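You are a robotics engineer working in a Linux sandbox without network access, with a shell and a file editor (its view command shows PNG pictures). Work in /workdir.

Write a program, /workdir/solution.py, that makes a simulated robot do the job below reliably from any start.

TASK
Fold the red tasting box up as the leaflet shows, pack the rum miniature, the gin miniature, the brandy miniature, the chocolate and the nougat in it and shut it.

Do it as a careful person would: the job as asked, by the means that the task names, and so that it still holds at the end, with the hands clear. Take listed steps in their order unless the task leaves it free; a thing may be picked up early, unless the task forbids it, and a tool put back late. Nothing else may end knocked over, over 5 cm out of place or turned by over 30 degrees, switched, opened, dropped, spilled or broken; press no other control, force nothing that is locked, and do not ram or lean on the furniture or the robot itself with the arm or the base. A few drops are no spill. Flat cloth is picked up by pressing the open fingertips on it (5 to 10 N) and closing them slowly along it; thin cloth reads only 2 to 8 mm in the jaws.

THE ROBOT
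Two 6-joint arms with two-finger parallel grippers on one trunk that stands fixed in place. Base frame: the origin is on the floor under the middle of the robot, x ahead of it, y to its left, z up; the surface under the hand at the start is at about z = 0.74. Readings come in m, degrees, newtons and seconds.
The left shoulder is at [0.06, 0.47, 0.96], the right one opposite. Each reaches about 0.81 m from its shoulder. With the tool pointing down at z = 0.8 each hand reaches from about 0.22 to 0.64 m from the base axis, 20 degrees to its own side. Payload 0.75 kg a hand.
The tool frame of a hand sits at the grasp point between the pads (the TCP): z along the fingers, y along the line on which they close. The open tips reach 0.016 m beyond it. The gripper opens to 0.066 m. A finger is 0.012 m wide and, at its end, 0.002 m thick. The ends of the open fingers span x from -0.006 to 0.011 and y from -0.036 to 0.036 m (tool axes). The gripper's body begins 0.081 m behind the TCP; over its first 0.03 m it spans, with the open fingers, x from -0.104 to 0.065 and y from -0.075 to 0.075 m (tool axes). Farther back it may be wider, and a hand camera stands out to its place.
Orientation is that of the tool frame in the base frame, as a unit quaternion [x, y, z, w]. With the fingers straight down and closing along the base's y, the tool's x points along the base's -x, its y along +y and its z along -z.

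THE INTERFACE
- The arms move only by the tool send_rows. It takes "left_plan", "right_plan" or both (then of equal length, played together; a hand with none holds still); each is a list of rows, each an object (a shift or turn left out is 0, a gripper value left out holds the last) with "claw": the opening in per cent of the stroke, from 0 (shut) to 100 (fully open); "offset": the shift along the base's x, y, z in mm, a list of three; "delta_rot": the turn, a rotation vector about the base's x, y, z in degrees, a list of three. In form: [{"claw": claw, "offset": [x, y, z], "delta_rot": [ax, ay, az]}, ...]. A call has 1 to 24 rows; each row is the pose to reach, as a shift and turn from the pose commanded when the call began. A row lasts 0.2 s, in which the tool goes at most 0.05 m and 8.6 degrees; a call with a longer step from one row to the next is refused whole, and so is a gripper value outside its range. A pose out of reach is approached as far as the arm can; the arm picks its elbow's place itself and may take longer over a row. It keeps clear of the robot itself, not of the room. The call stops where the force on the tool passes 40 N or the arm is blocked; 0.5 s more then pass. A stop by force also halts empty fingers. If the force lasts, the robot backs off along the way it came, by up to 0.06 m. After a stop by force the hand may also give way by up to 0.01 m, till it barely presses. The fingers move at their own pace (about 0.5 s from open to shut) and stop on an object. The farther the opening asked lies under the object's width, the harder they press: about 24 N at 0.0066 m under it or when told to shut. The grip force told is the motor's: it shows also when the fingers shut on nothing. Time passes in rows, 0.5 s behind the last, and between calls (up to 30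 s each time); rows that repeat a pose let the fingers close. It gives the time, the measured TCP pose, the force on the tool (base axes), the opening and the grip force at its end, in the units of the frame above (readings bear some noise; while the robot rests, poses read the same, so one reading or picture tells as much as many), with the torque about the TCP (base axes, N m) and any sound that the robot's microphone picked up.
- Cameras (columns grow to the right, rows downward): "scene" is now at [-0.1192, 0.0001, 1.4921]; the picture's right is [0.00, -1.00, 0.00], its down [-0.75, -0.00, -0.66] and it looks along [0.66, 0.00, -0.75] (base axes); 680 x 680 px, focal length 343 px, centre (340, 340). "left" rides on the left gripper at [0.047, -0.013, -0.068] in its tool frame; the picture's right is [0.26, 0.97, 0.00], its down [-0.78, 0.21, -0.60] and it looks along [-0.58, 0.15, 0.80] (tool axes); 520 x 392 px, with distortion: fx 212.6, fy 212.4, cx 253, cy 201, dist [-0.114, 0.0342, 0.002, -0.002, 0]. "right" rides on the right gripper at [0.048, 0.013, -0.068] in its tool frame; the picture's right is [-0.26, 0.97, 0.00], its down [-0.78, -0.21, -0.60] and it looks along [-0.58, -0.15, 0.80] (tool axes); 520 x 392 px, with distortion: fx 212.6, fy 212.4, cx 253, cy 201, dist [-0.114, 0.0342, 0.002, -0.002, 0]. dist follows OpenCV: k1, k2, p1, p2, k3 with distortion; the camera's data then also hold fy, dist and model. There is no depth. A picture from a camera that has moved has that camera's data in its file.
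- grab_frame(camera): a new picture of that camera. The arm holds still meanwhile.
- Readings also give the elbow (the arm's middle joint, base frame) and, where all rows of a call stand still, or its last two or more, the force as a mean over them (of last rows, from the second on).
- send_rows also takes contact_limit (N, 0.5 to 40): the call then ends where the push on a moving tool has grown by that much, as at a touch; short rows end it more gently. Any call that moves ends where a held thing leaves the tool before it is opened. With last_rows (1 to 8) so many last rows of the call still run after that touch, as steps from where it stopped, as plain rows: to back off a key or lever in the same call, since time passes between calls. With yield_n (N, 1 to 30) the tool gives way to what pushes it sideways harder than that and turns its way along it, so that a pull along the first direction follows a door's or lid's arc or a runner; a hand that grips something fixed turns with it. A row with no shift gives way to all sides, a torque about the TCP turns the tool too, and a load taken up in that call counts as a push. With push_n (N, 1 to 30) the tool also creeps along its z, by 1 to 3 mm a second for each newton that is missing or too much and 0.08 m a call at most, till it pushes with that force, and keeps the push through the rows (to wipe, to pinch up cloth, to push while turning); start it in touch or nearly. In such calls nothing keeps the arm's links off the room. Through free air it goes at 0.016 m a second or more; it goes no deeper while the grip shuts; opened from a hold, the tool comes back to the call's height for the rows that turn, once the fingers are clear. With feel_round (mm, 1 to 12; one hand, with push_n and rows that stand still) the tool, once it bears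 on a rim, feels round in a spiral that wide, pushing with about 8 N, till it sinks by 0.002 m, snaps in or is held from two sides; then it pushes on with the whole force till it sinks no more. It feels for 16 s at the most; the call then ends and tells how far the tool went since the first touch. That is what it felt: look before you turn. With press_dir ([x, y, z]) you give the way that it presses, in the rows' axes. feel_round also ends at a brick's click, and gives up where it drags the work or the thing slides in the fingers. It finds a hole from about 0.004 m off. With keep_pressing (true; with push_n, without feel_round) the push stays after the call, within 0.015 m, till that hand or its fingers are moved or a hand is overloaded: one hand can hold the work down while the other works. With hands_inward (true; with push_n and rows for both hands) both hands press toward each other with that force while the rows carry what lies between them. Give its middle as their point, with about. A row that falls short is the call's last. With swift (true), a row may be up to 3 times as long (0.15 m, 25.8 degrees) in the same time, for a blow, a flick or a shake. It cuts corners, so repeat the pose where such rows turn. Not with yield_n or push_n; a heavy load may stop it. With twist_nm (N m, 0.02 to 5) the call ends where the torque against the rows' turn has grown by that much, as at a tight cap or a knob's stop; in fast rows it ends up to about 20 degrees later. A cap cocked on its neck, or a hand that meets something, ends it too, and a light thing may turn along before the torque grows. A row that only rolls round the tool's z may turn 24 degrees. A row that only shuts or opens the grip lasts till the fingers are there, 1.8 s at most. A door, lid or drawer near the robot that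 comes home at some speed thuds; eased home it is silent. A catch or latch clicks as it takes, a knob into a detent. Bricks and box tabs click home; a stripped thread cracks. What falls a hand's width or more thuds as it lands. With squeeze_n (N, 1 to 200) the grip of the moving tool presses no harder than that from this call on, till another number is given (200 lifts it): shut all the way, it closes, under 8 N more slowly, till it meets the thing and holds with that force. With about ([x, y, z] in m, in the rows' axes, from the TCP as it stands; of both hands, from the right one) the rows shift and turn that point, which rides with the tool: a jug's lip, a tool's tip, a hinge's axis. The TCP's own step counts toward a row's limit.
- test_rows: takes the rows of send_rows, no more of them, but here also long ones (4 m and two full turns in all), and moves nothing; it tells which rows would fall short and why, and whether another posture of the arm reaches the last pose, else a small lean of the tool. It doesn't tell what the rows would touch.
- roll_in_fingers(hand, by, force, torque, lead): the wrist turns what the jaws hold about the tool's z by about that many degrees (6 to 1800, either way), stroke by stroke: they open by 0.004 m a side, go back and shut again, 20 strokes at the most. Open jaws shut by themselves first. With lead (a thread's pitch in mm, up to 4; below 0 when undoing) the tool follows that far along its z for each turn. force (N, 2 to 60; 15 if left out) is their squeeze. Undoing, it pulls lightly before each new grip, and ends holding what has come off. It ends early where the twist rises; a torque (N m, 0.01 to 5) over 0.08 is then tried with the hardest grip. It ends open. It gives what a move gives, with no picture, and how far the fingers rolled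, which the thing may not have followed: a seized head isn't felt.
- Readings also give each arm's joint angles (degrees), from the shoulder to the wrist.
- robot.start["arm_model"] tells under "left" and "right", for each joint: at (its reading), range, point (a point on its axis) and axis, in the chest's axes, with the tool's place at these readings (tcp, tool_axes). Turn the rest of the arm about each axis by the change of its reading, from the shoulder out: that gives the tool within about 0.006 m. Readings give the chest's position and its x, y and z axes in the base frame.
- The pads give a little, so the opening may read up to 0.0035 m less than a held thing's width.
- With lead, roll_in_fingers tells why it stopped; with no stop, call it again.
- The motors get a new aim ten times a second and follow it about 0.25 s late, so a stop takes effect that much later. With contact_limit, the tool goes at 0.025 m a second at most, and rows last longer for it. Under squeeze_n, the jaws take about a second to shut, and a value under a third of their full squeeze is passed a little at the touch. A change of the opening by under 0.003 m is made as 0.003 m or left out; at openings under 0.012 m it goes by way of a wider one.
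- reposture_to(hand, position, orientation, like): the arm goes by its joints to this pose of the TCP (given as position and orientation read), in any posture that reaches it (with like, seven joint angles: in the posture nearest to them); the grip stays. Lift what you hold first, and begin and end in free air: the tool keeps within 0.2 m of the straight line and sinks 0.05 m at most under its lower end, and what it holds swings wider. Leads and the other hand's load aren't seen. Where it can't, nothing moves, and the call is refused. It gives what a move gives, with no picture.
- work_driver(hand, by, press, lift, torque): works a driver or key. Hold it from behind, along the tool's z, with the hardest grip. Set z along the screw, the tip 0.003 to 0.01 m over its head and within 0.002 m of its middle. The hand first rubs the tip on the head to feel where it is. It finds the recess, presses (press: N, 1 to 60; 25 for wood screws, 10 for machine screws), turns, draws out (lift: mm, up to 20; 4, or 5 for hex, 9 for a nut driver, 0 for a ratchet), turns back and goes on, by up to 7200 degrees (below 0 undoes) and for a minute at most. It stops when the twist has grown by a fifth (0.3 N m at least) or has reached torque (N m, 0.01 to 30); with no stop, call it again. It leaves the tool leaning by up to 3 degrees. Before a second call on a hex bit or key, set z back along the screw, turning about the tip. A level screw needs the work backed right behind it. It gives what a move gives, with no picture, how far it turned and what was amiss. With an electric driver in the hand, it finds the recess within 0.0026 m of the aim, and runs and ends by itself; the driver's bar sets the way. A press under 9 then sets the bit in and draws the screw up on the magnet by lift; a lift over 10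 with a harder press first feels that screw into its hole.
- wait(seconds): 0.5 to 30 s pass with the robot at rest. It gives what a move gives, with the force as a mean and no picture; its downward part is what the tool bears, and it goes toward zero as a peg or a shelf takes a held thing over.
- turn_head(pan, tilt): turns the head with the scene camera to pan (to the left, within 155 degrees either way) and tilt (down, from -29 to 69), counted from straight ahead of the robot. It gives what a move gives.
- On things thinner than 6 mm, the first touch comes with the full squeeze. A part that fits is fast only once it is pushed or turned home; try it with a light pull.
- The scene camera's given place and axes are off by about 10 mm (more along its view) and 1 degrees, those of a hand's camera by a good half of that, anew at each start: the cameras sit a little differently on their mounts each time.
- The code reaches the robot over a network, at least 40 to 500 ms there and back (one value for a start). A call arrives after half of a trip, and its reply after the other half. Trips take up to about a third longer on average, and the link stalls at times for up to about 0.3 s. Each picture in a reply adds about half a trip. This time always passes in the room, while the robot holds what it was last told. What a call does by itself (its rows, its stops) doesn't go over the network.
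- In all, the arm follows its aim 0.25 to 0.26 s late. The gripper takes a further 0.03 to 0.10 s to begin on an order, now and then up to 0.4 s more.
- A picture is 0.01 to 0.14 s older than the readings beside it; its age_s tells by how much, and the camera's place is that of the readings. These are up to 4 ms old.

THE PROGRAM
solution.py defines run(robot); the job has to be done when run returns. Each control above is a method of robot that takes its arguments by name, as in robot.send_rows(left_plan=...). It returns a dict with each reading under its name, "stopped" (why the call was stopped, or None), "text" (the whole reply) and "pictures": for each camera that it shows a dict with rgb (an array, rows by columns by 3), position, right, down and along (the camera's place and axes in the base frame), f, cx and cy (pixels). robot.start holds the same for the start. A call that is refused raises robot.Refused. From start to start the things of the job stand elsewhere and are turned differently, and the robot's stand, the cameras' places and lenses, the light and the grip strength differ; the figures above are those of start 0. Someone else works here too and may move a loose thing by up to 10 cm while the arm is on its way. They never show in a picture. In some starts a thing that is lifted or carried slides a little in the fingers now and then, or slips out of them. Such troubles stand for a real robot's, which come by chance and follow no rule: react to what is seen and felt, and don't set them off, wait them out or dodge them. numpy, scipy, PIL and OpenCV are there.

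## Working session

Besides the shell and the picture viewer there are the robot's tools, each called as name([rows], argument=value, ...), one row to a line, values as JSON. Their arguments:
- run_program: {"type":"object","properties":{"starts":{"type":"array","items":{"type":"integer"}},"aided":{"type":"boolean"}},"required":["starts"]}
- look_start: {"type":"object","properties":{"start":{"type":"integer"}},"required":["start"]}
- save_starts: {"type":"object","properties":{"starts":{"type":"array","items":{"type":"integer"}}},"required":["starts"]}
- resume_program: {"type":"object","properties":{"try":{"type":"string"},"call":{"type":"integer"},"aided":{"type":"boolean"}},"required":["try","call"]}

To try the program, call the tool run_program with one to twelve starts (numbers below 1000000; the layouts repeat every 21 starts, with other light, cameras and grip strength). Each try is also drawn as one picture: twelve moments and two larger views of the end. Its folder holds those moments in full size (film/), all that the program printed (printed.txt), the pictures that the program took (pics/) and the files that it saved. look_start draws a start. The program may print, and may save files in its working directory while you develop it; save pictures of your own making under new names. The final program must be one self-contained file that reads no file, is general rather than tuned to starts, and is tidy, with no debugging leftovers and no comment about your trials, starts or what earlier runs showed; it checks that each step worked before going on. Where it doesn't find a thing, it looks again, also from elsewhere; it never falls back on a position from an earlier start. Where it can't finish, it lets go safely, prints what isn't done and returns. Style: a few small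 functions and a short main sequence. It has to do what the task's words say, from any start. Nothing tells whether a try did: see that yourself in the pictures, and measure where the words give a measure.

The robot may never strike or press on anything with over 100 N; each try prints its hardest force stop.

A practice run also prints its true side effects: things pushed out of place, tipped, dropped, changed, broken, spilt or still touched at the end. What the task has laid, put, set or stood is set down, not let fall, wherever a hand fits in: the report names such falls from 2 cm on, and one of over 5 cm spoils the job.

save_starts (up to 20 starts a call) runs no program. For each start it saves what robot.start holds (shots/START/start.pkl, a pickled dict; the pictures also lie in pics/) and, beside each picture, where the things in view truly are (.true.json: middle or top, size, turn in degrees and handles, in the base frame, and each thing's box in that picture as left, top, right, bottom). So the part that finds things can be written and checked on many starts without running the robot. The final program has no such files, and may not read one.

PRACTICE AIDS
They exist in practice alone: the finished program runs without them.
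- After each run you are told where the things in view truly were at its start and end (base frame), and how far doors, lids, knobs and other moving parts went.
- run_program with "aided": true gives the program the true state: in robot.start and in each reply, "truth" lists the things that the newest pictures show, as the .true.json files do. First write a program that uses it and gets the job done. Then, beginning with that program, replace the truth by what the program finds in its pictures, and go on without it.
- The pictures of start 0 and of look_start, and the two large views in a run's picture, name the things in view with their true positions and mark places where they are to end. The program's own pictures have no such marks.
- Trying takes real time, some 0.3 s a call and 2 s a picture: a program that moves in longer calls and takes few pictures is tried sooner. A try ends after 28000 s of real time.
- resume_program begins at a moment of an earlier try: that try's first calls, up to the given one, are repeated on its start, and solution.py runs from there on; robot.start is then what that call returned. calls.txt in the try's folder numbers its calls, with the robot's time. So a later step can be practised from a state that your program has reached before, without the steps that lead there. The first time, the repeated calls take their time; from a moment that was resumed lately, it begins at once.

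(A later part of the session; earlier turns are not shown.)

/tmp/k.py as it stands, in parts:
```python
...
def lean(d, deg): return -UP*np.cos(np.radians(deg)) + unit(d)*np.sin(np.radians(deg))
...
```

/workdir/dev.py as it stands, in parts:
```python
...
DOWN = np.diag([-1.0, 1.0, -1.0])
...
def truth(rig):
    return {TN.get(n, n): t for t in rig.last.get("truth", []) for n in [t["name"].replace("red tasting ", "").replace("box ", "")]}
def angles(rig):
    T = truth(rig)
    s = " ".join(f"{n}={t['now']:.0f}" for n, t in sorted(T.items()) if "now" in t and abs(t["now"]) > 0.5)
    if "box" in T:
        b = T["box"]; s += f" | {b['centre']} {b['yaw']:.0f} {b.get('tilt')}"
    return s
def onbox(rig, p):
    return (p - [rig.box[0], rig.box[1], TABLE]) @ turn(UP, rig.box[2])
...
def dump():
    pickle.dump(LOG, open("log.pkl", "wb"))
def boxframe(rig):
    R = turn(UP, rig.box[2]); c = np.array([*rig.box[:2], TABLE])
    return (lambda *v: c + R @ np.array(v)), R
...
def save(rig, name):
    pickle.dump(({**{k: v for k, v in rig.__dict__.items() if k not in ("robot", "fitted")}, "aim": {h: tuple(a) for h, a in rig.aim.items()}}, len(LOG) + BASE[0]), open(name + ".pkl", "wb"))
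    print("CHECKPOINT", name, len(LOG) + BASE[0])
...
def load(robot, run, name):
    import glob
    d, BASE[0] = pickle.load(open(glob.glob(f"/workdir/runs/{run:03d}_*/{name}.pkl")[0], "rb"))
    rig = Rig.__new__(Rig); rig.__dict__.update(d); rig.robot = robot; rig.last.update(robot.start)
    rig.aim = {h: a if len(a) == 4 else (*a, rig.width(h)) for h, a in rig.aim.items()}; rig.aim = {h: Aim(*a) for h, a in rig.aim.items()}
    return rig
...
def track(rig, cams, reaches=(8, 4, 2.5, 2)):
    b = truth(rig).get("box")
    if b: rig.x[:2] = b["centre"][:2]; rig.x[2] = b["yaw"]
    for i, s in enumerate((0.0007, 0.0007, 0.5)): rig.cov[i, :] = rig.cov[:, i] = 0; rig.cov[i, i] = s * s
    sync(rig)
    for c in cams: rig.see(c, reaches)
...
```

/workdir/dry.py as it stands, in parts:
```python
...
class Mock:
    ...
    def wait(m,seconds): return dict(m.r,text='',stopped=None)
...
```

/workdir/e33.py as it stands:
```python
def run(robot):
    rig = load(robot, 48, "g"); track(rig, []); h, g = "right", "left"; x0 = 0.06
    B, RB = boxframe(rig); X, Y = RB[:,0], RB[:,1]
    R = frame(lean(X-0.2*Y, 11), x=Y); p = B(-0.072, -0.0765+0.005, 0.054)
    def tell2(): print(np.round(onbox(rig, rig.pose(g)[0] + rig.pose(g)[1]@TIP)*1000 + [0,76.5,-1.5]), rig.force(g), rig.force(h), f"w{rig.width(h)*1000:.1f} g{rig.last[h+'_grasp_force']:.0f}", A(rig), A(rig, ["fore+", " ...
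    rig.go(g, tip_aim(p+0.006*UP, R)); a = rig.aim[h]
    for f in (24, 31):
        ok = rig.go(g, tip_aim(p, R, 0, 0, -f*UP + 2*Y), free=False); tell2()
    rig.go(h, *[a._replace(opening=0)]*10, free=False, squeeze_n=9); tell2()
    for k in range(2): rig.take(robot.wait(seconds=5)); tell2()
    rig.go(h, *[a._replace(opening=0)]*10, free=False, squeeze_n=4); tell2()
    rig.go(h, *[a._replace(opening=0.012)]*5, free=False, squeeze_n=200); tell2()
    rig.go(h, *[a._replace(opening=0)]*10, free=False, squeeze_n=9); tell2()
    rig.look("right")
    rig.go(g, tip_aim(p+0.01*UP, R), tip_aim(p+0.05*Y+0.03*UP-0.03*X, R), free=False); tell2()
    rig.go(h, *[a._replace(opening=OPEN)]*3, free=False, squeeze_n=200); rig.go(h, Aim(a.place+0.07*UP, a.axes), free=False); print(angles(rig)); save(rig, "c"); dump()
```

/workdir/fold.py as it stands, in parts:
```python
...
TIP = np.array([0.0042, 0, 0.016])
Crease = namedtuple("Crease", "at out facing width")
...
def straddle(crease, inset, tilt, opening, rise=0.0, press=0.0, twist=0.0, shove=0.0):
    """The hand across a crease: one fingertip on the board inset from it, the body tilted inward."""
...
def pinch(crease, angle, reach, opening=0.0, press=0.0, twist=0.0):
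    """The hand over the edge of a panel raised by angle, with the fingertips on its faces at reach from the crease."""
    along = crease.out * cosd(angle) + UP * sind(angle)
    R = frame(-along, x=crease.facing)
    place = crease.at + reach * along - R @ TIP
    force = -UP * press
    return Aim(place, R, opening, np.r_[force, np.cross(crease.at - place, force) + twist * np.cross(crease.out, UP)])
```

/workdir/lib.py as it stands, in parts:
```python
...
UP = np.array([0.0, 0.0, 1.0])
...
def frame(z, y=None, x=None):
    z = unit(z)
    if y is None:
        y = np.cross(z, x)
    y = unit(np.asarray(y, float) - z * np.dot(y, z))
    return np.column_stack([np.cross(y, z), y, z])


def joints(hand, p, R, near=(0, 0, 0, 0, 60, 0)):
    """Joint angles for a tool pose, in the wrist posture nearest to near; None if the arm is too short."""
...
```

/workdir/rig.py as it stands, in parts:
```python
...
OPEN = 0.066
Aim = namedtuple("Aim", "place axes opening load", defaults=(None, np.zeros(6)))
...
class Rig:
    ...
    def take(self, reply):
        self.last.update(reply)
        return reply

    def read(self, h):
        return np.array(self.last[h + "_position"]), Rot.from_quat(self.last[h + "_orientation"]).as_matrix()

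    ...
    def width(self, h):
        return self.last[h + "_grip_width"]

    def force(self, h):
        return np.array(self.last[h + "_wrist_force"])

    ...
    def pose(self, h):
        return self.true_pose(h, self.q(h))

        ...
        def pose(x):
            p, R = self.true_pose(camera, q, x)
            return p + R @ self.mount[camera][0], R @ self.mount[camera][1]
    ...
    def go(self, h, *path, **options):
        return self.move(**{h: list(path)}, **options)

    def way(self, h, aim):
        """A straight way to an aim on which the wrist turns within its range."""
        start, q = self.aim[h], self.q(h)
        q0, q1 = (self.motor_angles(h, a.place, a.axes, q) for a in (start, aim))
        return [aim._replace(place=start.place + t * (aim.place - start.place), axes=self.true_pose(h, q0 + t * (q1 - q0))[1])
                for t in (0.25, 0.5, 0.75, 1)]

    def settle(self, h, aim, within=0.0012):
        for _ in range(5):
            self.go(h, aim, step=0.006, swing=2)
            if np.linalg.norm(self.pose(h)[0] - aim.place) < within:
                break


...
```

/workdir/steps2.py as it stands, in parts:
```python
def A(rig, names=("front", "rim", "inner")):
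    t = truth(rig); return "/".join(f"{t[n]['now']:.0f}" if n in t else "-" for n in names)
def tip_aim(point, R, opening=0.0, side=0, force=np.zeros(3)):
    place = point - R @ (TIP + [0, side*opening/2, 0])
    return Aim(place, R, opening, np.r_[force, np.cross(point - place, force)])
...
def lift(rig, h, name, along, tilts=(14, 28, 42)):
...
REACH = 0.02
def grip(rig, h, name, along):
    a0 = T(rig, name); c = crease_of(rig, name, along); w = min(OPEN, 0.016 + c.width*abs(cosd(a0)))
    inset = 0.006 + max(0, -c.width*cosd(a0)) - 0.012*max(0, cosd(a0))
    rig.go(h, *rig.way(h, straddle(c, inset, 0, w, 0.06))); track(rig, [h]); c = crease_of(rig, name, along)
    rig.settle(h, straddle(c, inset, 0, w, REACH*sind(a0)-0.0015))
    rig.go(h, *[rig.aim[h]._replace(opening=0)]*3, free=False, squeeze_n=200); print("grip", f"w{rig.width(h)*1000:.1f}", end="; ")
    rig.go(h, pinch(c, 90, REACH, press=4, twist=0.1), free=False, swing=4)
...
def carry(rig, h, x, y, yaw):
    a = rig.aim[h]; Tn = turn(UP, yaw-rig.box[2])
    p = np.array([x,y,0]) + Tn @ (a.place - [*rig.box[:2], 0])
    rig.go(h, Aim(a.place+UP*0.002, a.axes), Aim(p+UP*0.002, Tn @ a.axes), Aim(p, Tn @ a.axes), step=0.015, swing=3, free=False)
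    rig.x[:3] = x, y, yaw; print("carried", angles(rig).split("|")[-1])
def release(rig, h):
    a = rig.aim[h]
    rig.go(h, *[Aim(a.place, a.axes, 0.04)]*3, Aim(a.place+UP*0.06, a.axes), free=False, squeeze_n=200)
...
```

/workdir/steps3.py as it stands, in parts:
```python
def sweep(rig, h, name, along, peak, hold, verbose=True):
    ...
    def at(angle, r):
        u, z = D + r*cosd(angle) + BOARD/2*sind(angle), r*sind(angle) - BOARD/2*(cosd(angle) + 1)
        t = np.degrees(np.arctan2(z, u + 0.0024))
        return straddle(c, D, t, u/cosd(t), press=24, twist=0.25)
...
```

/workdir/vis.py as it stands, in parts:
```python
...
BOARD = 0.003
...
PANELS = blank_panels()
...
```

```bash
cd /workdir
cat > e34.py <<'E'
def run(robot):
    rig = load(robot, 48, "g"); track(rig, []); h, g = "right", "left"; x0 = 0.06
    B, RB = boxframe(rig); X, Y = RB[:,0], RB[:,1]
    R = frame(lean(X-0.2*Y, 11), x=Y); p = B(-0.072, -0.0765+0.005, 0.054)
    def tell2(): print(np.round(onbox(rig, rig.pose(g)[0] + rig.pose(g)[1]@TIP)*1000 + [0,76.5,-1.5]), rig.force(g), rig.force(h), f"w{rig.width(h)*1000:.1f} g{rig.last[h+'_grasp_force']:.0f}", A(rig), A(rig, ["fore+", "fore-", "side+", "side-"]), angles(rig).split("|")[-1])
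    rig.go(g, tip_aim(p+0.006*UP, R)); a = rig.aim[h]
    for f in (24, 30):
        ok = rig.go(g, tip_aim(p, R, 0, 0, -f*UP + 2*Y), free=False); tell2()
    for n in (13, 18):
        rig.go(h, *[a._replace(opening=0)]*8, free=False, squeeze_n=n); tell2()
    rig.go(g, tip_aim(p, R, 0, 0, -8*UP), free=False); tell2()
    rig.go(h, *[a._replace(opening=0)]*8, free=False, squeeze_n=5); tell2()
    for f in (24, 30):
        ok = rig.go(g, tip_aim(p, R, 0, 0, -f*UP + 2*Y), free=False); tell2()
    rig.go(g, tip_aim(p+0.01*UP, R), tip_aim(p+0.05*Y+0.03*UP-0.03*X, R), free=False); tell2()
    rig.go(h, *[a._replace(opening=OPEN)]*3, free=False, squeeze_n=200); rig.go(h, Aim(a.place+0.07*UP, a.axes), free=False); print(angles(rig)); save(rig, "c"); dump()
E
./mk steps.py steps2.py steps3.py steps4.py e34.py && echo ok
```

```text
ok
```

resume_program(try="048_start8", call=247, aided=true)

```text
start 8: the program ran to its end; ended at 542 s after 13 calls; force stops 0; side effects: none; picture: runs/050_start8/film.png
truly, at the start (base frame, m): red tasting box middle [0.461, -0.058, 0.741], turned 7.0 degrees; rum miniature middle [0.403, -0.472, 0.75], turned -166.0 degrees; red tasting box inside top [0.46, -0.056, 0.743], turned 7.0 degrees; gin miniature middle [0.594, -0.274, 0.75], turned -63.0 degrees; brandy miniature middle [0.32, -0.268, 0.75], turned 177.0 degrees; chocolate middle [0.566, 0.335, 0.749], turned 4.0 degrees; nougat middle [0.46, 0.41, 0.749], turned 108.0 degrees; red tasting box left front ear middle [0.348, -0.175, 0.741], turned to -0.0 degrees (shut 90.0, open 0.0); red tasting box left back ear middle [0.324, 0.026, 0.741], turned to 0.0 degrees (shut 90.0, open 0.0); red tasting box left lid wing middle [0.322, 0.126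, 0.741], turned to 0.0 degrees (shut 90.0, open 0.0); red tasting box inner wall middle [0.479, -0.212, 0.741], turned to -0.0 degrees (shut 90.0, open 0.0); red tasting box wall top middle [0.476, -0.185, 0.741], turned to -0.0 degrees (shut 90.0, open 0.0); red tasting box back wall middle [0.449, 0.042, 0.741], turned to -0.0 degrees (shut 90.0, open 0.0); red tasting box lid middle [0.437, 0.137, 0.741], turned to 0.0 degrees (shut 90.0, open 0.0); red tasting box front wall middle [0.473, -0.158, 0.741], turned to -0.0 degrees (shut 90.0, open 0.0); red tasting box left side middle [0.336, -0.073, 0.741], turned to 0.0 degrees (shut 90.0, open 0.0)
truly, at the end (base frame, m): red tasting box middle [0.367, 0.026, 0.742], turned 2.0 degrees; rum miniature middle [0.403, -0.472, 0.75], turned -166.0 degrees; red tasting box inside top [0.367, 0.028, 0.743], turned 2.0 degrees; gin miniature middle [0.594, -0.274, 0.75], turned -63.0 degrees; brandy miniature middle [0.287, -0.292, 0.75], turned -122.0 degrees; chocolate middle [0.566, 0.335, 0.749], turned 4.0 degrees; red tasting box inner wall middle [0.37, -0.056, 0.792], turned to 70.8 degrees (shut 90.0, open 0.0); red tasting box left side middle [0.263, 0.022, 0.766], turned to 83.4 degrees (shut 90.0, open 0.0); red tasting box left front ear middle [0.295, -0.053, 0.769], turned to 83.8 degrees (shut 90.0, open 0.0); red tasting box wall top middle [0.371, -0.08, 0.783], turned to 42.0 degrees (shut 90.0, open 0.0); red tasting box front wall middle [0.371, -0.065, 0.761], turned to 52.3 degrees (shut 90.0, open 0.0); red tasting box right side middle [0.472, 0.03, 0.766], turned to 83.4 degrees (shut 90.0, open 0.0); red tasting box left back ear middle [0.287, 0.099, 0.768], turned to 84.4 degrees (shut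 90.0, open 0.0); red tasting box right back ear middle [0.442, 0.104, 0.768], turned to 85.4 degrees (shut 90.0, open 0.0); red tasting box back wall middle [0.363, 0.127, 0.742], turned to -0.0 degrees (shut 90.0, open 0.0); red tasting box left lid wing middle [0.245, 0.221, 0.742], turned to 0.0 degrees (shut 90.0, open 0.0)
truly, parts that move: red tasting box left front ear turns from 90 (shut) to 0 (open) degrees: -0 at the start, -0 to 90 on the way, 83.8 at the end; red tasting box left back ear turns from 90 (shut) to 0 (open) degrees: 0 at the start, 0 to 84.4 on the way, 84.4 at the end; red tasting box left lid wing turns from 90 (shut) to 0 (open) degrees: 0 at the start, 0 to 0 on the way, 0 at the end; red tasting box inner wall turns from 90 (shut) to 0 (open) degrees: -0 at the start, -0 to 124.1 on the way, 70.8 at the end; red tasting box wall top turns from 90 (shut) to 0 (open) degrees: -0 at the start, -0 to 77.9 on the way, 42 at the end; red tasting box back wall turns from 90 (shut) to 0 (open) degrees: -0 at the start, -0.2 to -0 on the way, -0 at the end; red tasting box lid turns from 90 (shut) to 0 (open) degrees: 0 at the start, 0 to 0.1 on the way, -0 at the end; red tasting box front wall turns from 90 (shut) to 0 (open) degrees: -0 at the start, -0 to 90.5 on the way, 52.3 at the end
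[-77.   3.  56.] [-2.4  2.2 32.8] [-1.1 -1.9  3.4] w17.5 g5 90/41/123 -/90/88/88  [0.366, 0.022, 0.742] 1 0
STOP stopped in row 2 (right hand): the held thing left the tool; the comma []
[-77.   5.  54.] [ 1.  -5.2 37.2] [2.7 1.9 2.2] w17.5 g2 89/78/90 -/90/88/88  [0.365, 0.023, 0.742] 2 0
[-77.   5.  53.] [ 0.6 -4.7 37.9] [0.9 0.9 5.4] w16.5 g13 89/78/91 -/90/88/88  [0.365, 0.023, 0.742] 2 0
[-77.   5.  53.] [ 1.  -4.  36.3] [2.3 2.9 5. ] w16.2 g16 89/78/91 -/90/88/88  [0.365, 0.023, 0.742] 2 0
[-76.   5.  54.] [-3.3  5.5 13.2] [-0.2  0.5  6.2] w15.2 g15 89/74/96 -/90/88/88  [0.365, 0.023, 0.741] 2 0
[-76.   5.  54.] [-2.8  3.8 10.8] [1.4 2.2 5.6] w14.5 g5 89/72/100 -/90/88/88  [0.365, 0.023, 0.741] 2 0
[-76.   5.  54.] [-1.6  2.2 25.8] [1.6 1.7 5.1] w14.5 g5 89/73/100 -/90/88/88  [0.365, 0.023, 0.741] 2 0
[-76.   5.  54.] [-2.7  4.5 33.1] [2.5 1.8 5. ] w14.5 g5 89/73/100 -/90/88/88  [0.365, 0.023, 0.742] 2 0
[-102.   49.   94.] [ 1.5 -6.8 -0.4] [ 0.5 -0.6  3.4] w10.9 g4 90/70/108 -/90/88/88  [0.366, 0.025, 0.741] 2 0
fore-=84 front=52 hind+=85 hind-=84 inner=71 rim=42 side+=83 side-=83 | [0.367, 0.026, 0.742] 2 0
CHECKPOINT c 260
```

```bash
cd /workdir
python3 - <<'E'
s=open('e34.py').read()
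old=s[s.index("    for f in (24, 30):"):s.index("    rig.go(g, tip_aim(p+0.01*UP")]
new='''    for k in range(2):
        for n in (16, 5):
            rig.go(h, *[a._replace(opening=0)]*8, free=False, squeeze_n=n); tell2()
        for f in (24, 30):
            ok = rig.go(g, tip_aim(p, R, 0, 0, -f*UP + 2*Y), free=False); tell2()
        rig.take(robot.wait(seconds=2)); tell2()
        rig.go(g, tip_aim(p+0.004*UP, R), free=False)
'''
open('e35.py','w').write(s.replace(old,new))
E
./mk steps.py steps2.py steps3.py steps4.py e35.py && echo ok
```

```text
ok
```

resume_program(try="048_start8", call=247, aided=true)

```text
start 8: the program ran to its end; ended at 550 s after 16 calls; force stops 0; side effects: none; picture: runs/051_start8/film.png
truly, at the start (base frame, m): red tasting box middle [0.461, -0.058, 0.741], turned 7.0 degrees; rum miniature middle [0.403, -0.472, 0.75], turned -166.0 degrees; red tasting box inside top [0.46, -0.056, 0.743], turned 7.0 degrees; gin miniature middle [0.594, -0.274, 0.75], turned -63.0 degrees; brandy miniature middle [0.32, -0.268, 0.75], turned 177.0 degrees; chocolate middle [0.566, 0.335, 0.749], turned 4.0 degrees; nougat middle [0.46, 0.41, 0.749], turned 108.0 degrees; red tasting box left front ear middle [0.348, -0.175, 0.741], turned to -0.0 degrees (shut 90.0, open 0.0); red tasting box left back ear middle [0.324, 0.026, 0.741], turned to 0.0 degrees (shut 90.0, open 0.0); red tasting box left lid wing middle [0.322, 0.126, 0.741], turned to 0.0 degrees (shut 90.0, open 0.0); red tasting box inner wall middle [0.479, -0.212, 0.741], turned to -0.0 degrees (shut 90.0, open 0.0); red tasting box wall top middle [0.476, -0.185, 0.741], turned to -0.0 degrees (shut 90.0, open 0.0); red tasting box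 back wall middle [0.449, 0.042, 0.741], turned to -0.0 degrees (shut 90.0, open 0.0); red tasting box lid middle [0.437, 0.137, 0.741], turned to 0.0 degrees (shut 90.0, open 0.0); red tasting box front wall middle [0.473, -0.158, 0.741], turned to -0.0 degrees (shut 90.0, open 0.0); red tasting box left side middle [0.336, -0.073, 0.741], turned to 0.0 degrees (shut 90.0, open 0.0)
truly, at the end (base frame, m): red tasting box middle [0.368, 0.026, 0.742], turned 1.0 degrees; rum miniature middle [0.403, -0.472, 0.75], turned -166.0 degrees; red tasting box inside top [0.368, 0.028, 0.743], turned 1.0 degrees; gin miniature middle [0.594, -0.274, 0.75], turned -63.0 degrees; brandy miniature middle [0.287, -0.292, 0.75], turned -122.0 degrees; chocolate middle [0.566, 0.335, 0.749], turned 4.0 degrees; red tasting box left side middle [0.263, 0.024, 0.765], turned to 81.5 degrees (shut 90.0, open 0.0); red tasting box inner wall middle [0.37, -0.057, 0.793], turned to 72.1 degrees (shut 90.0, open 0.0); red tasting box left front ear middle [0.294, -0.052, 0.77], turned to 83.4 degrees (shut 90.0, open 0.0); red tasting box wall top middle [0.371, -0.08, 0.783], turned to 38.8 degrees (shut 90.0, open 0.0); red tasting box front wall middle [0.37, -0.065, 0.761], turned to 52.0 degrees (shut 90.0, open 0.0); red tasting box right side middle [0.473, 0.029, 0.765], turned to 81.7 degrees (shut 90.0, open 0.0); red tasting box left back ear middle [0.288, 0.1, 0.769], turned to 84.4 degrees (shut 90.0, open 0.0); red tasting box right back ear middle [0.445, 0.103, 0.769], turned to 85.4 degrees (shut 90.0, open 0.0); red tasting box back wall middle [0.366, 0.127, 0.742], turned to -0.0 degrees (shut 90.0, open 0.0); red tasting box left lid wing middle [0.248, 0.223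, 0.742], turned to 0.0 degrees (shut 90.0, open 0.0)
truly, parts that move: red tasting box left front ear turns from 90 (shut) to 0 (open) degrees: -0 at the start, -0 to 90 on the way, 83.4 at the end; red tasting box left back ear turns from 90 (shut) to 0 (open) degrees: 0 at the start, 0 to 84.4 on the way, 84.4 at the end; red tasting box left lid wing turns from 90 (shut) to 0 (open) degrees: 0 at the start, 0 to 0 on the way, 0 at the end; red tasting box inner wall turns from 90 (shut) to 0 (open) degrees: -0 at the start, -0 to 124.1 on the way, 72.1 at the end; red tasting box wall top turns from 90 (shut) to 0 (open) degrees: -0 at the start, -0 to 71.1 on the way, 38.8 at the end; red tasting box back wall turns from 90 (shut) to 0 (open) degrees: -0 at the start, -0.1 to -0 on the way, -0 at the end; red tasting box lid turns from 90 (shut) to 0 (open) degrees: 0 at the start, 0 to 0 on the way, 0 at the end; red tasting box front wall turns from 90 (shut) to 0 (open) degrees: -0 at the start, -0 to 90.6 on the way, 52 at the end
[-76.   1.  62.] [-2.8  8.1  0.2] [-0.3 -1.1  2.3] w9.9 g14 91/53/123 -/90/88/88  [0.366, 0.026, 0.742] 1 0
[-76.   1.  62.] [-2.6  6.6  0.8] [-1.6 -0.6  4.6] w10.2 g6 90/56/121 -/90/88/88  [0.366, 0.026, 0.742] 1 0
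[-77.   2.  54.] [-1.8  0.  28.3] [-0.7 -0.8  2. ] w9.9 g5 90/58/120 -/90/88/88  [0.366, 0.026, 0.741] 1 0
[-77.   2.  54.] [-2.9 -2.2 35.5] [-0.8 -2.2  2.4] w9.2 g4 90/60/119 -/90/88/88  [0.366, 0.027, 0.742] 1 0
[-77.   2.  53.] [-0.9 -2.1 36.5] [-0.5 -1.1  0.9] w9.2 g4 90/70/110 -/90/88/88  [0.366, 0.027, 0.742] 1 0
[-74.   0.  60.] [ 0.  -2.7 -2.8] [-3.6 -3.5  3.8] w8.6 g15 90/67/113 -/90/88/88  [0.366, 0.027, 0.742] 1 0
[-73.  -0.  60.] [ 1.  -2.8 -1.9] [-2.7 -3.4  2.8] w8.9 g7 90/67/113 -/90/88/88  [0.366, 0.027, 0.742] 1 0
[-75.   3.  53.] [ 0.  -6.8 31.4] [-2.3 -3.6  1.9] w8.9 g6 90/67/112 -/90/88/88  [0.366, 0.027, 0.742] 1 0
[-75.   3.  53.] [-1.7 -0.2 33.1] [-1.5 -2.7  1.9] w8.9 g7 90/69/111 -/90/88/88  [0.366, 0.027, 0.742] 1 0
[-75.   3.  53.] [-1.3  1.1 33.9] [-1.5 -2.1  0.6] w8.9 g6 90/71/109 -/90/88/88  [0.366, 0.027, 0.742] 1 0
[-103.   52.   84.] [ 2.1 -5.8 -0.7] [-1.7 -4.4  2.9] w8.9 g7 90/71/109 -/90/88/88  [0.366, 0.027, 0.742] 1 0
fore-=83 front=52 hind+=85 hind-=84 inner=72 rim=39 side+=82 side-=82 | [0.368, 0.026, 0.742] 1 0
CHECKPOINT c 263
```

```bash
cd /workdir
python3 - <<'E'
import pickle, numpy as np, glob
for run in (49,50,51):
    L=pickle.load(open(glob.glob(f'runs/{run:03d}_*/log.pkl')[0],'rb'))
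    print(run)
    for r,c in L:
        if 'truth' not in r or 'left_wrist_force' not in r: continue
        T={t['name'].replace('red tasting ','').replace('box ',''):t for t in r['truth']}
        try: f,m,i=(T[n]['now'] for n in ('front wall','wall top','inner wall'))
        except KeyError: continue
        a=np.radians(np.cumsum([f,m,i])); l=np.array([47.5,7,49])
        print(f"  {f} {m} {i} tab u={-(l*np.cos(a)).sum():.2f} z={(l*np.sin(a)).sum():.2f} Fl={r['left_wrist_force'][2]} w={r['right_grip_width']}")
for n in ('front wall','wall top','inner wall','box'): print(T[n])
E
```

```text
49
  90.5 39.6 124.1 tab u=18.27 z=5.70 Fl=0.0 w=0.0175
  89.8 48.8 117.1 tab u=17.19 z=4.65 Fl=3.2 w=0.0172
  89.8 53.2 113.4 tab u=16.95 z=4.09 Fl=29.6 w=0.0175
  88.8 77.9 90.6 tab u=16.59 z=1.30 Fl=33.5 w=0.0172
  88.8 77.9 90.6 tab u=16.59 z=1.30 Fl=35.8 w=0.0165
  88.8 77.9 90.6 tab u=16.59 z=1.30 Fl=35.0 w=0.0165
  88.8 77.9 90.6 tab u=16.59 z=1.30 Fl=35.1 w=0.0165
  88.8 77.9 90.5 tab u=16.67 z=1.32 Fl=35.4 w=0.0168
  89.9 69.1 110.1 tab u=7.22 z=1.01 Fl=-0.6 w=0.0096
  90.0 69.6 110.4 tab u=6.56 z=0.94 Fl=0.6 w=0.0089
  90.0 69.5 110.5 tab u=6.56 z=0.95 Fl=-1.3 w=0.0089
  54.5 43.0 70.7 tab u=21.29 z=55.63 Fl=-2.0 w=0.066
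  52.7 43.0 70.2 tab u=19.43 z=56.69 Fl=-2.0 w=0.066
50
  90.5 39.6 124.1 tab u=18.27 z=5.70 Fl=0.0 w=0.0175
  90.3 41.0 123.1 tab u=18.05 z=5.56 Fl=32.8 w=0.0175
  88.8 72.3 95.7 tab u=16.82 z=2.05 Fl=5.2 w=0.0175
  88.8 77.9 90.5 tab u=16.67 z=1.32 Fl=37.2 w=0.0175
  88.8 77.8 90.8 tab u=16.50 z=1.29 Fl=37.9 w=0.0165
  88.8 77.5 91.3 tab u=16.33 z=1.29 Fl=36.3 w=0.0162
  89.3 74.5 95.6 tab u=15.16 z=1.29 Fl=13.2 w=0.0152
  89.2 72.5 99.6 tab u=13.39 z=1.26 Fl=10.8 w=0.0145
  89.2 72.6 99.6 tab u=13.31 z=1.23 Fl=25.8 w=0.0145
  89.2 72.7 99.5 tab u=13.32 z=1.22 Fl=33.1 w=0.0145
  89.8 69.7 107.5 tab u=8.96 z=1.02 Fl=-0.4 w=0.0109
  53.2 42.0 71.2 tab u=19.81 z=56.53 Fl=-0.9 w=0.0657
  52.3 42.0 70.8 tab u=18.83 z=57.16 Fl=-2.0 w=0.0657
51
  90.5 39.6 124.1 tab u=18.27 z=5.70 Fl=0.0 w=0.0175
  90.6 53.1 122.9 tab u=9.04 z=2.73 Fl=0.2 w=0.0099
  90.5 55.5 120.9 tab u=8.87 z=2.48 Fl=0.8 w=0.0102
  90.5 57.5 120.1 tab u=7.98 z=2.23 Fl=28.3 w=0.0099
  90.5 59.8 119.0 tab u=7.09 z=1.97 Fl=35.5 w=0.0092
  90.4 69.9 110.2 tab u=6.49 z=0.86 Fl=36.5 w=0.0092
  90.1 67.5 112.3 tab u=6.64 z=1.17 Fl=-3.0 w=0.0092
  90.1 67.4 112.6 tab u=6.46 z=1.18 Fl=-2.8 w=0.0086
  90.1 67.3 112.6 tab u=6.55 z=1.19 Fl=-1.9 w=0.0089
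  90.1 67.4 112.5 tab u=6.55 z=1.18 Fl=31.4 w=0.0089
  90.5 69.3 110.7 tab u=6.56 z=0.92 Fl=33.1 w=0.0089
  90.5 70.9 109.2 tab u=6.54 z=0.73 Fl=33.9 w=0.0089
  90.0 71.1 109.0 tab u=6.54 z=0.77 Fl=-3.3 w=0.0089
  89.9 70.9 109.2 tab u=6.53 z=0.80 Fl=-0.7 w=0.0089
  55.2 38.8 72.3 tab u=20.99 z=57.59 Fl=-1.3 w=0.066
  52.0 38.8 72.1 tab u=17.69 z=58.84 Fl=-2.0 w=0.066
{'name': 'red tasting box front wall', 'centre': [0.37, -0.065, 0.761], 'moves': 'turns', 'axis': [-1.0, -0.02, 0.0], 'pivot': [0.37, -0.05, 0.741], 'now': 52.0, 'shut_open': [90.0, 0.0]}
{'name': 'red tasting box wall top', 'centre': [0.371, -0.08, 0.783], 'moves': 'turns', 'axis': [-1.0, -0.02, 0.0], 'pivot': [0.371, -0.08, 0.779], 'now': 38.8, 'shut_open': [90.0, 0.0]}
{'name': 'red tasting box inner wall', 'centre': [0.37, -0.057, 0.793], 'handles': [[0.37, -0.042, 0.798]], 'moves': 'turns', 'axis': [-1.0, -0.02, 0.0], 'pivot': [0.371, -0.08, 0.786], 'now': 72.1, 'shut_open': [90.0, 0.0]}
{'name': 'red tasting box', 'centre': [0.368, 0.026, 0.742], 'size': [0.203, 0.153, 0.003], 'yaw': 1.0, 'tilt': 0, 'foot_top_z': [0.74, 0.743]}
```

```bash
cd /workdir
cat > e36.py <<'E'
def tab(rig):
    t = truth(rig)
    try: f, m, i = (t[n]["now"] for n in ("front", "rim", "inner"))
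    except KeyError: return A(rig)
    a = np.radians(np.cumsum([f, m, i])); l = np.array([47.5, 7, 49])
    return f"{f}/{m}/{i} u{-(l*np.cos(a)).sum():.1f} z{(l*np.sin(a)).sum():.2f} s" + "/".join(str(t[n]["now"]) for n in ("side+", "side-") if n in t)
def run(robot):
    rig = load(robot, 48, "g"); track(rig, []); h, g = "right", "left"; x0 = 0.06
    B, RB = boxframe(rig); X, Y = RB[:,0], RB[:,1]
    R = frame(lean(X-0.2*Y, 11), x=Y); p = B(-0.072, -0.0765+0.008, 0.054)
    def tell2(): print(np.round(onbox(rig, rig.pose(g)[0] + rig.pose(g)[1]@TIP)*1000 + [0,76.5,-1.5])[1:], np.round(onbox(rig, rig.pose(h)[0] + rig.pose(h)[1]@TIP)*1000 + [0,76.5,-1.5])[1:], rig.force(g)[2], rig.force(h)[2], f"w{rig.width(h)*1000:.1f} g{rig.last[h+'_grasp_force']:.0f}", tab(rig), angles(rig).split("|")[-1][-4:])
    rig.go(g, tip_aim(p+0.006*UP, R)); a = rig.aim[h]; a = Aim(a.place + 0.008*UP, a.axes, a.opening); rig.go(h, a, free=False); a = a._replace(opening=0)
    rig.go(h, *[a]*8, free=False, squeeze_n=14); tell2()
    rig.go(g, tip_aim(p, R, 0, 0, -28*UP + 2*Y), free=False); tell2()
    for n in (9, 14):
        rig.go(h, *[a]*6, free=False, squeeze_n=n); tell2()
        rig.go(h, Aim(a.place - 0.012*UP, a.axes, 0, np.r_[-1.6*n*UP, 0, 0, 0]), free=False, step=0.002); tell2()
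        rig.take(robot.wait(seconds=2)); tell2()
        rig.go(h, *[rig.aim[h]._replace(load=np.zeros(6))]*6, free=False, squeeze_n=3); tell2()
        rig.go(h, a, free=False); tell2()
    rig.go(h, *[a._replace(opening=0.025)]*3, free=False, squeeze_n=200); tell2()
    rig.go(g, tip_aim(p+0.01*UP, R), tip_aim(p+0.05*Y+0.03*UP-0.03*X, R), free=False); tell2()
    rig.go(h, *[a._replace(opening=OPEN)]*3, free=False, squeeze_n=200); rig.go(h, Aim(a.place+0.07*UP, a.axes), free=False); print(angles(rig)); save(rig, "c"); dump()
E
./mk steps.py steps2.py steps3.py steps4.py e36.py && echo ok
```

```text
ok
```

resume_program(try="048_start8", call=247, aided=true)

```text
start 8: the program ran to its end; ended at 556 s after 18 calls; force stops 0; side effects: none; picture: runs/052_start8/film.png
truly, at the start (base frame, m): red tasting box middle [0.461, -0.058, 0.741], turned 7.0 degrees; rum miniature middle [0.403, -0.472, 0.75], turned -166.0 degrees; red tasting box inside top [0.46, -0.056, 0.743], turned 7.0 degrees; gin miniature middle [0.594, -0.274, 0.75], turned -63.0 degrees; brandy miniature middle [0.32, -0.268, 0.75], turned 177.0 degrees; chocolate middle [0.566, 0.335, 0.749], turned 4.0 degrees; nougat middle [0.46, 0.41, 0.749], turned 108.0 degrees; red tasting box left front ear middle [0.348, -0.175, 0.741], turned to -0.0 degrees (shut 90.0, open 0.0); red tasting box left back ear middle [0.324, 0.026, 0.741], turned to 0.0 degrees (shut 90.0, open 0.0); red tasting box left lid wing middle [0.322, 0.126, 0.741], turned to 0.0 degrees (shut 90.0, open 0.0); red tasting box inner wall middle [0.479, -0.212, 0.741], turned to -0.0 degrees (shut 90.0, open 0.0); red tasting box wall top middle [0.476, -0.185, 0.741], turned to -0.0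 degrees (shut 90.0, open 0.0); red tasting box back wall middle [0.449, 0.042, 0.741], turned to -0.0 degrees (shut 90.0, open 0.0); red tasting box lid middle [0.437, 0.137, 0.741], turned to 0.0 degrees (shut 90.0, open 0.0); red tasting box front wall middle [0.473, -0.158, 0.741], turned to -0.0 degrees (shut 90.0, open 0.0); red tasting box left side middle [0.336, -0.073, 0.741], turned to 0.0 degrees (shut 90.0, open 0.0)
truly, at the end (base frame, m): red tasting box middle [0.373, 0.03, 0.742], turned -3.0 degrees; rum miniature middle [0.403, -0.472, 0.75], turned -166.0 degrees; red tasting box inside top [0.373, 0.032, 0.743], turned -3.0 degrees; gin miniature middle [0.594, -0.274, 0.75], turned -63.0 degrees; brandy miniature middle [0.287, -0.292, 0.75], turned -122.0 degrees; chocolate middle [0.566, 0.335, 0.749], turned 4.0 degrees; red tasting box left side middle [0.268, 0.035, 0.765], turned to 81.1 degrees (shut 90.0, open 0.0); red tasting box left front ear middle [0.293, -0.043, 0.77], turned to 84.3 degrees (shut 90.0, open 0.0); red tasting box inner wall middle [0.369, -0.054, 0.794], turned to 73.5 degrees (shut 90.0, open 0.0); red tasting box wall top middle [0.368, -0.076, 0.783], turned to 34.5 degrees (shut 90.0, open 0.0); red tasting box front wall middle [0.369, -0.062, 0.761], turned to 51.8 degrees (shut 90.0, open 0.0); red tasting box right side middle [0.478, 0.025, 0.765], turned to 81.8 degrees (shut 90.0, open 0.0); red tasting box left back ear middle [0.298, 0.109, 0.769], turned to 84.4 degrees (shut 90.0, open 0.0); red tasting box right back ear middle [0.455, 0.102, 0.769], turned to 85.4 degrees (shut 90.0, open 0.0); red tasting box back wall middle [0.378, 0.131, 0.741], turned to -0.0 degrees (shut 90.0, open 0.0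); red tasting box left lid wing middle [0.267, 0.234, 0.742], turned to 0.1 degrees (shut 90.0, open 0.0)
truly, parts that move: red tasting box left front ear turns from 90 (shut) to 0 (open) degrees: -0 at the start, -0 to 90 on the way, 84.3 at the end; red tasting box left back ear turns from 90 (shut) to 0 (open) degrees: 0 at the start, 0 to 84.4 on the way, 84.4 at the end; red tasting box left lid wing turns from 90 (shut) to 0 (open) degrees: 0 at the start, 0 to 0.1 on the way, 0.1 at the end; red tasting box inner wall turns from 90 (shut) to 0 (open) degrees: -0 at the start, -0 to 124.1 on the way, 73.5 at the end; red tasting box wall top turns from 90 (shut) to 0 (open) degrees: -0 at the start, -0 to 61.1 on the way, 34.5 at the end; red tasting box back wall turns from 90 (shut) to 0 (open) degrees: -0 at the start, -0.9 to 0.6 on the way, -0 at the end; red tasting box lid turns from 90 (shut) to 0 (open) degrees: 0 at the start, -0.1 to 0.5 on the way, 0 at the end; red tasting box front wall turns from 90 (shut) to 0 (open) degrees: -0 at the start, -0 to 90.6 on the way, 51.8 at the end
[ 5. 62.] [14. 34.] 0.8 -2.8 w11.2 g12 90.6/50.3/123.4 u10.8 z3.15 s87.8/87.8  1 6
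[ 5. 53.] [14. 34.] 32.7 -4.8 w8.6 g14 90.6/57.9/121.2 u6.7 z2.16 s87.9/87.9  1 7
[ 5. 53.] [13. 34.] 35.1 -5.9 w8.6 g9 90.6/58.6/120.5 u6.8 z2.08 s87.9/87.9  0 7
[ 6. 50.] [5. 7.] 31.9 10.3 w9.2 g8 90.5/60.0/119.5 u6.5 z1.95 s88.0/88.0 -3 0
[ 6. 50.] [5. 6.] 30.3 8.4 w9.2 g7 90.5/60.3/119.2 u6.5 z1.91 s88.0/88.0 -3 0
[ 6. 50.] [4. 4.] 31.2 -1.7 w9.9 g3 90.5/60.2/119.2 u6.6 z1.92 s88.0/88.0 -3 0
[ 6. 51.] [ 7. 14.] 30.3 -7.1 w10.6 g4 90.5/59.1/119.4 u7.3 z2.05 s88.0/88.0 -3 1
[ 7. 51.] [10. 18.] 33.6 -8.4 w8.6 g14 90.5/59.4/120.0 u6.6 z2.01 s88.0/88.0 -1 1
[ 7. 50.] [9. 5.] 31.5 15.1 w9.2 g12 90.5/60.4/119.1 u6.5 z1.90 s88.0/88.0 -1 0
[ 7. 50.] [9. 5.] 30.7 16.0 w8.6 g12 90.5/60.8/118.7 u6.6 z1.86 s88.0/88.0 -1 0
[ 7. 50.] [9. 4.] 31.4 -2.3 w9.2 g4 90.5/61.1/118.4 u6.6 z1.83 s88.0/88.0 -2 0
[ 7. 51.] [ 8. 20.] 30.0 -7.4 w9.9 g4 90.5/60.0/119.0 u6.9 z1.95 s88.0/88.0 -2 2
[ 7. 50.] [15. 33.] 31.4 -1.2 w25.4 g0 90.5/41.6/96.3 u37.6 z16.05 s87.3/87.3 -3 0
[55. 84.] [15. 36.] -0.7 0.2 w25.4 g0 86.9/42.1/93.9 u37.7 z19.52 s85.9/85.9 -2 0
fore-=84 front=52 hind+=85 hind-=84 inner=74 rim=34 side+=82 side-=81 | [0.373, 0.03, 0.742] -3 0
CHECKPOINT c 265
```

```bash
cd /workdir && ls runs | tr '\n' ' '
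python3 - <<'E'
s=open('e36.py').read()
s=s.replace("-0.0765+0.008","-0.0765+0.005")
old=s[s.index("    rig.go(g, tip_aim(p+0.006*UP, R)); a ="):s.index("    rig.go(h, *[a._replace(opening=0.025)]")]
new='''    rig.go(g, tip_aim(p+0.006*UP, R)); a = rig.aim[h]
    rig.go(g, *[tip_aim(p, R, 0, 0, -30*UP + 2*Y)]*6, free=False); tell2()
    rig.take(robot.wait(seconds=3)); tell2()
    rig.go(g, tip_aim(p+0.003*UP, R), free=False); a = a._replace(opening=0)
    rig.go(h, *[a]*8, free=False, squeeze_n=9); tell2()
    rig.go(h, *[a]*6, free=False, squeeze_n=3); tell2()
    rig.go(g, *[tip_aim(p, R, 0, 0, -30*UP + 2*Y)]*6, free=False); tell2()
    rig.take(robot.wait(seconds=5)); tell2()
    rig.go(h, Aim(a.place - 0.006*UP, a.axes, 0, np.r_[-12*UP, 0, 0, 0]), free=False, step=0.002, squeeze_n=7); tell2()
    for d in (1, -1, 1, -1):
        rig.go(h, Aim(a.place - 0.006*UP, a.axes, 0, np.r_[-12*UP + 8*d*X, 0, 0, 0]), free=False); tell2()
'''
open('e37.py','w').write(s.replace(old,new))
E
./mk steps.py steps2.py steps3.py steps4.py e37.py && echo ok
```

```text
003_start0 004_start19 005_start19 006_start19 007_start0 008_start19 009_start19 010_start19 011_start19 012_start19 013_start19 014_start19 015_start19 016_start19 017_start19 018_start19 019_start19 020_start19 021_start13 022_start13 023_start13 024_start13 025_start13 026_start13 027_start8 028_start8 029_start8 030_start8 031_start8 032_start8 033_start8 034_start8 035_start8 036_start8 037_start8 038_start8 039_start8 040_start8 041_start8 042_start8 043_start8 044_start8 045_start8 046_start8 047_start8 048_start8 049_start8 050_start8 051_start8 052_start8 ok
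```

resume_program(try="048_start8", call=247, aided=true)

```text
start 8: the program ran to its end; ended at 556 s after 17 calls; force stops 1, the hardest at 44 N; side effects: none; picture: runs/053_start8/film.png
truly, at the start (base frame, m): red tasting box middle [0.461, -0.058, 0.741], turned 7.0 degrees; rum miniature middle [0.403, -0.472, 0.75], turned -166.0 degrees; red tasting box inside top [0.46, -0.056, 0.743], turned 7.0 degrees; gin miniature middle [0.594, -0.274, 0.75], turned -63.0 degrees; brandy miniature middle [0.32, -0.268, 0.75], turned 177.0 degrees; chocolate middle [0.566, 0.335, 0.749], turned 4.0 degrees; nougat middle [0.46, 0.41, 0.749], turned 108.0 degrees; red tasting box left front ear middle [0.348, -0.175, 0.741], turned to -0.0 degrees (shut 90.0, open 0.0); red tasting box left back ear middle [0.324, 0.026, 0.741], turned to 0.0 degrees (shut 90.0, open 0.0); red tasting box left lid wing middle [0.322, 0.126, 0.741], turned to 0.0 degrees (shut 90.0, open 0.0); red tasting box inner wall middle [0.479, -0.212, 0.741], turned to -0.0 degrees (shut 90.0, open 0.0); red tasting box wall top middle [0.476, -0.185, 0.741], turned to -0.0 degrees (shut 90.0, open 0.0); red tasting box back wall middle [0.449, 0.042, 0.741], turned to -0.0 degrees (shut 90.0, open 0.0); red tasting box lid middle [0.437, 0.137, 0.741], turned to 0.0 degrees (shut 90.0, open 0.0); red tasting box front wall middle [0.473, -0.158, 0.741], turned to -0.0 degrees (shut 90.0, open 0.0); red tasting box left side middle [0.336, -0.073, 0.741], turned to 0.0 degrees (shut 90.0, open 0.0)
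truly, at the end (base frame, m): red tasting box middle [0.364, 0.028, 0.742], turned 0.0 degrees; rum miniature middle [0.403, -0.472, 0.75], turned -166.0 degrees; red tasting box inside top [0.364, 0.03, 0.743], turned 0.0 degrees; gin miniature middle [0.594, -0.274, 0.75], turned -63.0 degrees; brandy miniature middle [0.287, -0.292, 0.75], turned -122.0 degrees; chocolate middle [0.566, 0.335, 0.749], turned 4.0 degrees; red tasting box left side middle [0.262, 0.029, 0.766], turned to 88.8 degrees (shut 90.0, open 0.0); red tasting box wall top middle [0.364, -0.046, 0.79], turned to 80.2 degrees (shut 90.0, open 0.0); red tasting box left front ear middle [0.291, -0.045, 0.766], turned to 89.6 degrees (shut 90.0, open 0.0); red tasting box inner wall middle [0.364, -0.042, 0.767], turned to 98.9 degrees (shut 90.0, open 0.0); red tasting box front wall middle [0.364, -0.049, 0.766], turned to 89.5 degrees (shut 90.0, open 0.0); red tasting box right side middle [0.466, 0.027, 0.766], turned to 88.8 degrees (shut 90.0, open 0.0); red tasting box left back ear middle [0.29, 0.104, 0.766], turned to 84.4 degrees (shut 90.0, open 0.0); red tasting box right back ear middle [0.44, 0.103, 0.766], turned to 85.4 degrees (shut 90.0, open 0.0); red tasting box back wall middle [0.365, 0.129, 0.742], turned to -0.0 degrees (shut 90.0, open 0.0); red tasting box left lid wing middle [0.251, 0.228, 0.742], turned to 0.0 degrees (shut 90.0, open 0.0)
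truly, parts that move: red tasting box left front ear turns from 90 (shut) to 0 (open) degrees: -0 at the start, -0 to 90.1 on the way, 89.6 at the end; red tasting box left back ear turns from 90 (shut) to 0 (open) degrees: 0 at the start, 0 to 84.4 on the way, 84.4 at the end; red tasting box left lid wing turns from 90 (shut) to 0 (open) degrees: 0 at the start, 0 to 0 on the way, 0 at the end; red tasting box inner wall turns from 90 (shut) to 0 (open) degrees: -0 at the start, -0 to 124.1 on the way, 98.9 at the end; red tasting box wall top turns from 90 (shut) to 0 (open) degrees: -0 at the start, -0 to 80.2 on the way, 80.2 at the end; red tasting box back wall turns from 90 (shut) to 0 (open) degrees: -0 at the start, -0.1 to -0 on the way, -0 at the end; red tasting box lid turns from 90 (shut) to 0 (open) degrees: 0 at the start, 0 to 0.1 on the way, -0 at the end; red tasting box front wall turns from 90 (shut) to 0 (open) degrees: -0 at the start, -0 to 90.6 on the way, 89.5 at the end
STOP stopped in row 9 (left hand): the force on the tool passed its limit a []
[ 5. 57.] [ 8. 15.] -0.4 0.4 w14.9 g8 90.0/50.8/118.7 u14.4 z3.74 s87.7/87.7  1 0
[ 4. 57.] [ 9. 15.] 0.3 -0.1 w16.2 g4 90.4/44.3/122.3 u16.3 z4.73 s87.5/87.5  1 0
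[ 2. 57.] [ 7. 14.] 1.5 -0.1 w12.2 g8 90.5/50.7/122.5 u11.2 z3.18 s87.7/87.7  1 0
[ 2. 57.] [ 8. 14.] 0.6 -0.7 w9.2 g10 90.6/56.3/121.5 u7.7 z2.34 s87.8/87.7  1 0
[ 3. 54.] [ 7. 14.] 32.3 -0.8 w8.9 g4 90.5/61.4/118.1 u6.6 z1.80 s88.0/88.0  1 0
[ 3. 54.] [ 7. 14.] 31.7 -2.0 w9.2 g4 90.5/70.3/109.8 u6.5 z0.80 s88.4/88.4  1 0
SOUND heard: click, click
[ 4. 53.] [7. 5.] 32.0 10.9 w9.2 g8 90.5/80.0/100.4 u6.5 z-0.34 s88.8/88.8  1 0
[ 4. 53.] [7. 5.] 31.5 8.4 w8.9 g6 90.5/80.0/100.4 u6.5 z-0.34 s88.8/88.8  1 0
[ 4. 53.] [7. 3.] 32.4 6.3 w9.2 g8 90.5/80.0/100.4 u6.5 z-0.34 s88.8/88.8  1 0
[ 4. 53.] [7. 2.] 31.3 6.9 w8.9 g7 90.5/80.1/100.4 u6.5 z-0.35 s88.8/88.8  1 0
[ 4. 53.] [7. 1.] 31.3 5.8 w9.2 g7 90.5/80.1/100.3 u6.6 z-0.35 s88.8/88.8  1 0
[ 3. 53.] [4. 8.] 31.1 -1.6 w25.4 g0 90.5/80.2/98.8 u7.8 z-0.37 s88.8/88.8  0 0
[51. 91.] [ 5. 10.] -1.1 -2.1 w25.4 g0 89.5/80.2/98.9 u7.7 z-0.24 s88.8/88.8  0 0
fore-=90 front=90 hind+=85 hind-=84 inner=99 rim=80 side+=89 side-=89 | [0.364, 0.028, 0.742] 0 0
CHECKPOINT c 264
```

```bash
cd /workdir
cat > steps5.py <<'E'
def crease_of(rig, name, along=0.0, h=None):
    B, RB = boxframe(rig); _, at, away, outline = PANELS[name]
    out = RB @ [*away, 0]; run = RB[:, 1 if away[0] else 0]
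    width = 0.053 if name == "rim" else max((np.array(outline) - at) @ away)/1000
    c = Crease(B(at[0]/1000, at[1]/1000, BOARD/2) + along*run, out, -run, width)
    h = HAND[0]
    def room(c): return -max(abs(joints(h, *straddle(c, 0, t, 0.04)[:2])[5]) for t in (0, 45))
    return max((c, c._replace(facing=run)), key=room)
HAND = ["right"]
def bend(rig, h, name, along, hold):
    c = crease_of(rig, name, along)
    rig.go(h, *[pinch(c, a, REACH, press=7, twist=0.2) for a in (105, 120, 137)], free=False, swing=4); print(A(rig, [name]), f"w{rig.width(h)*1000:.1f}", end="; ")
    if hold: rig.take(rig.robot.wait(seconds=hold))
    rig.go(h, pinch(c, 115, REACH, press=4), pinch(c, 90, REACH, press=2), free=False); release(rig, h); print("bent", A(rig, [name]), angles(rig).split("|")[-1])
E
cat > e38.py <<'E'
def run(robot):
    rig = load(robot, 53, "c"); track(rig, []); h = "right"; HAND[0] = h
    rig.go("left", *rig.way("left", Aim(np.array([0.33, 0.25, 0.92]), DOWN, OPEN)))
    c = crease_of(rig, "front", 0.0); c = c._replace(at=c.at - 0.003*c.out)
    rig.go(h, *rig.way(h, pinch(c, 90, 0.08, 0.04))); rig.settle(h, pinch(c, 90, 0.02, 0.04)); rig.go(h, *[pinch(c, 90, 0.02, 0)]*4, free=False, squeeze_n=200)
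    carry(rig, h, 0.41, 0.0, 0); release(rig, h); rig.go(h, Aim(np.array([0.35, -0.25, 0.92]), DOWN, OPEN)); track(rig, []); save(rig, "a")
    h = HAND[0] = "left"
    for name, along in (("wing-", 0.01), ("wing+", 0.01), ("flap", 0.0)):
        for k in range(5):
            if T(rig, name) > 24: break
            lift(rig, h, name, along)
        else: continue
        grip(rig, h, name, along); bend(rig, h, name, along, 0); sweep(rig, h, name, along, 178, 4)
        save(rig, name)
    track(rig, ["scene"]); print(angles(rig)); dump()
E
./mk steps.py steps2.py steps3.py steps5.py e38.py && echo ok
```

```text
ok
```

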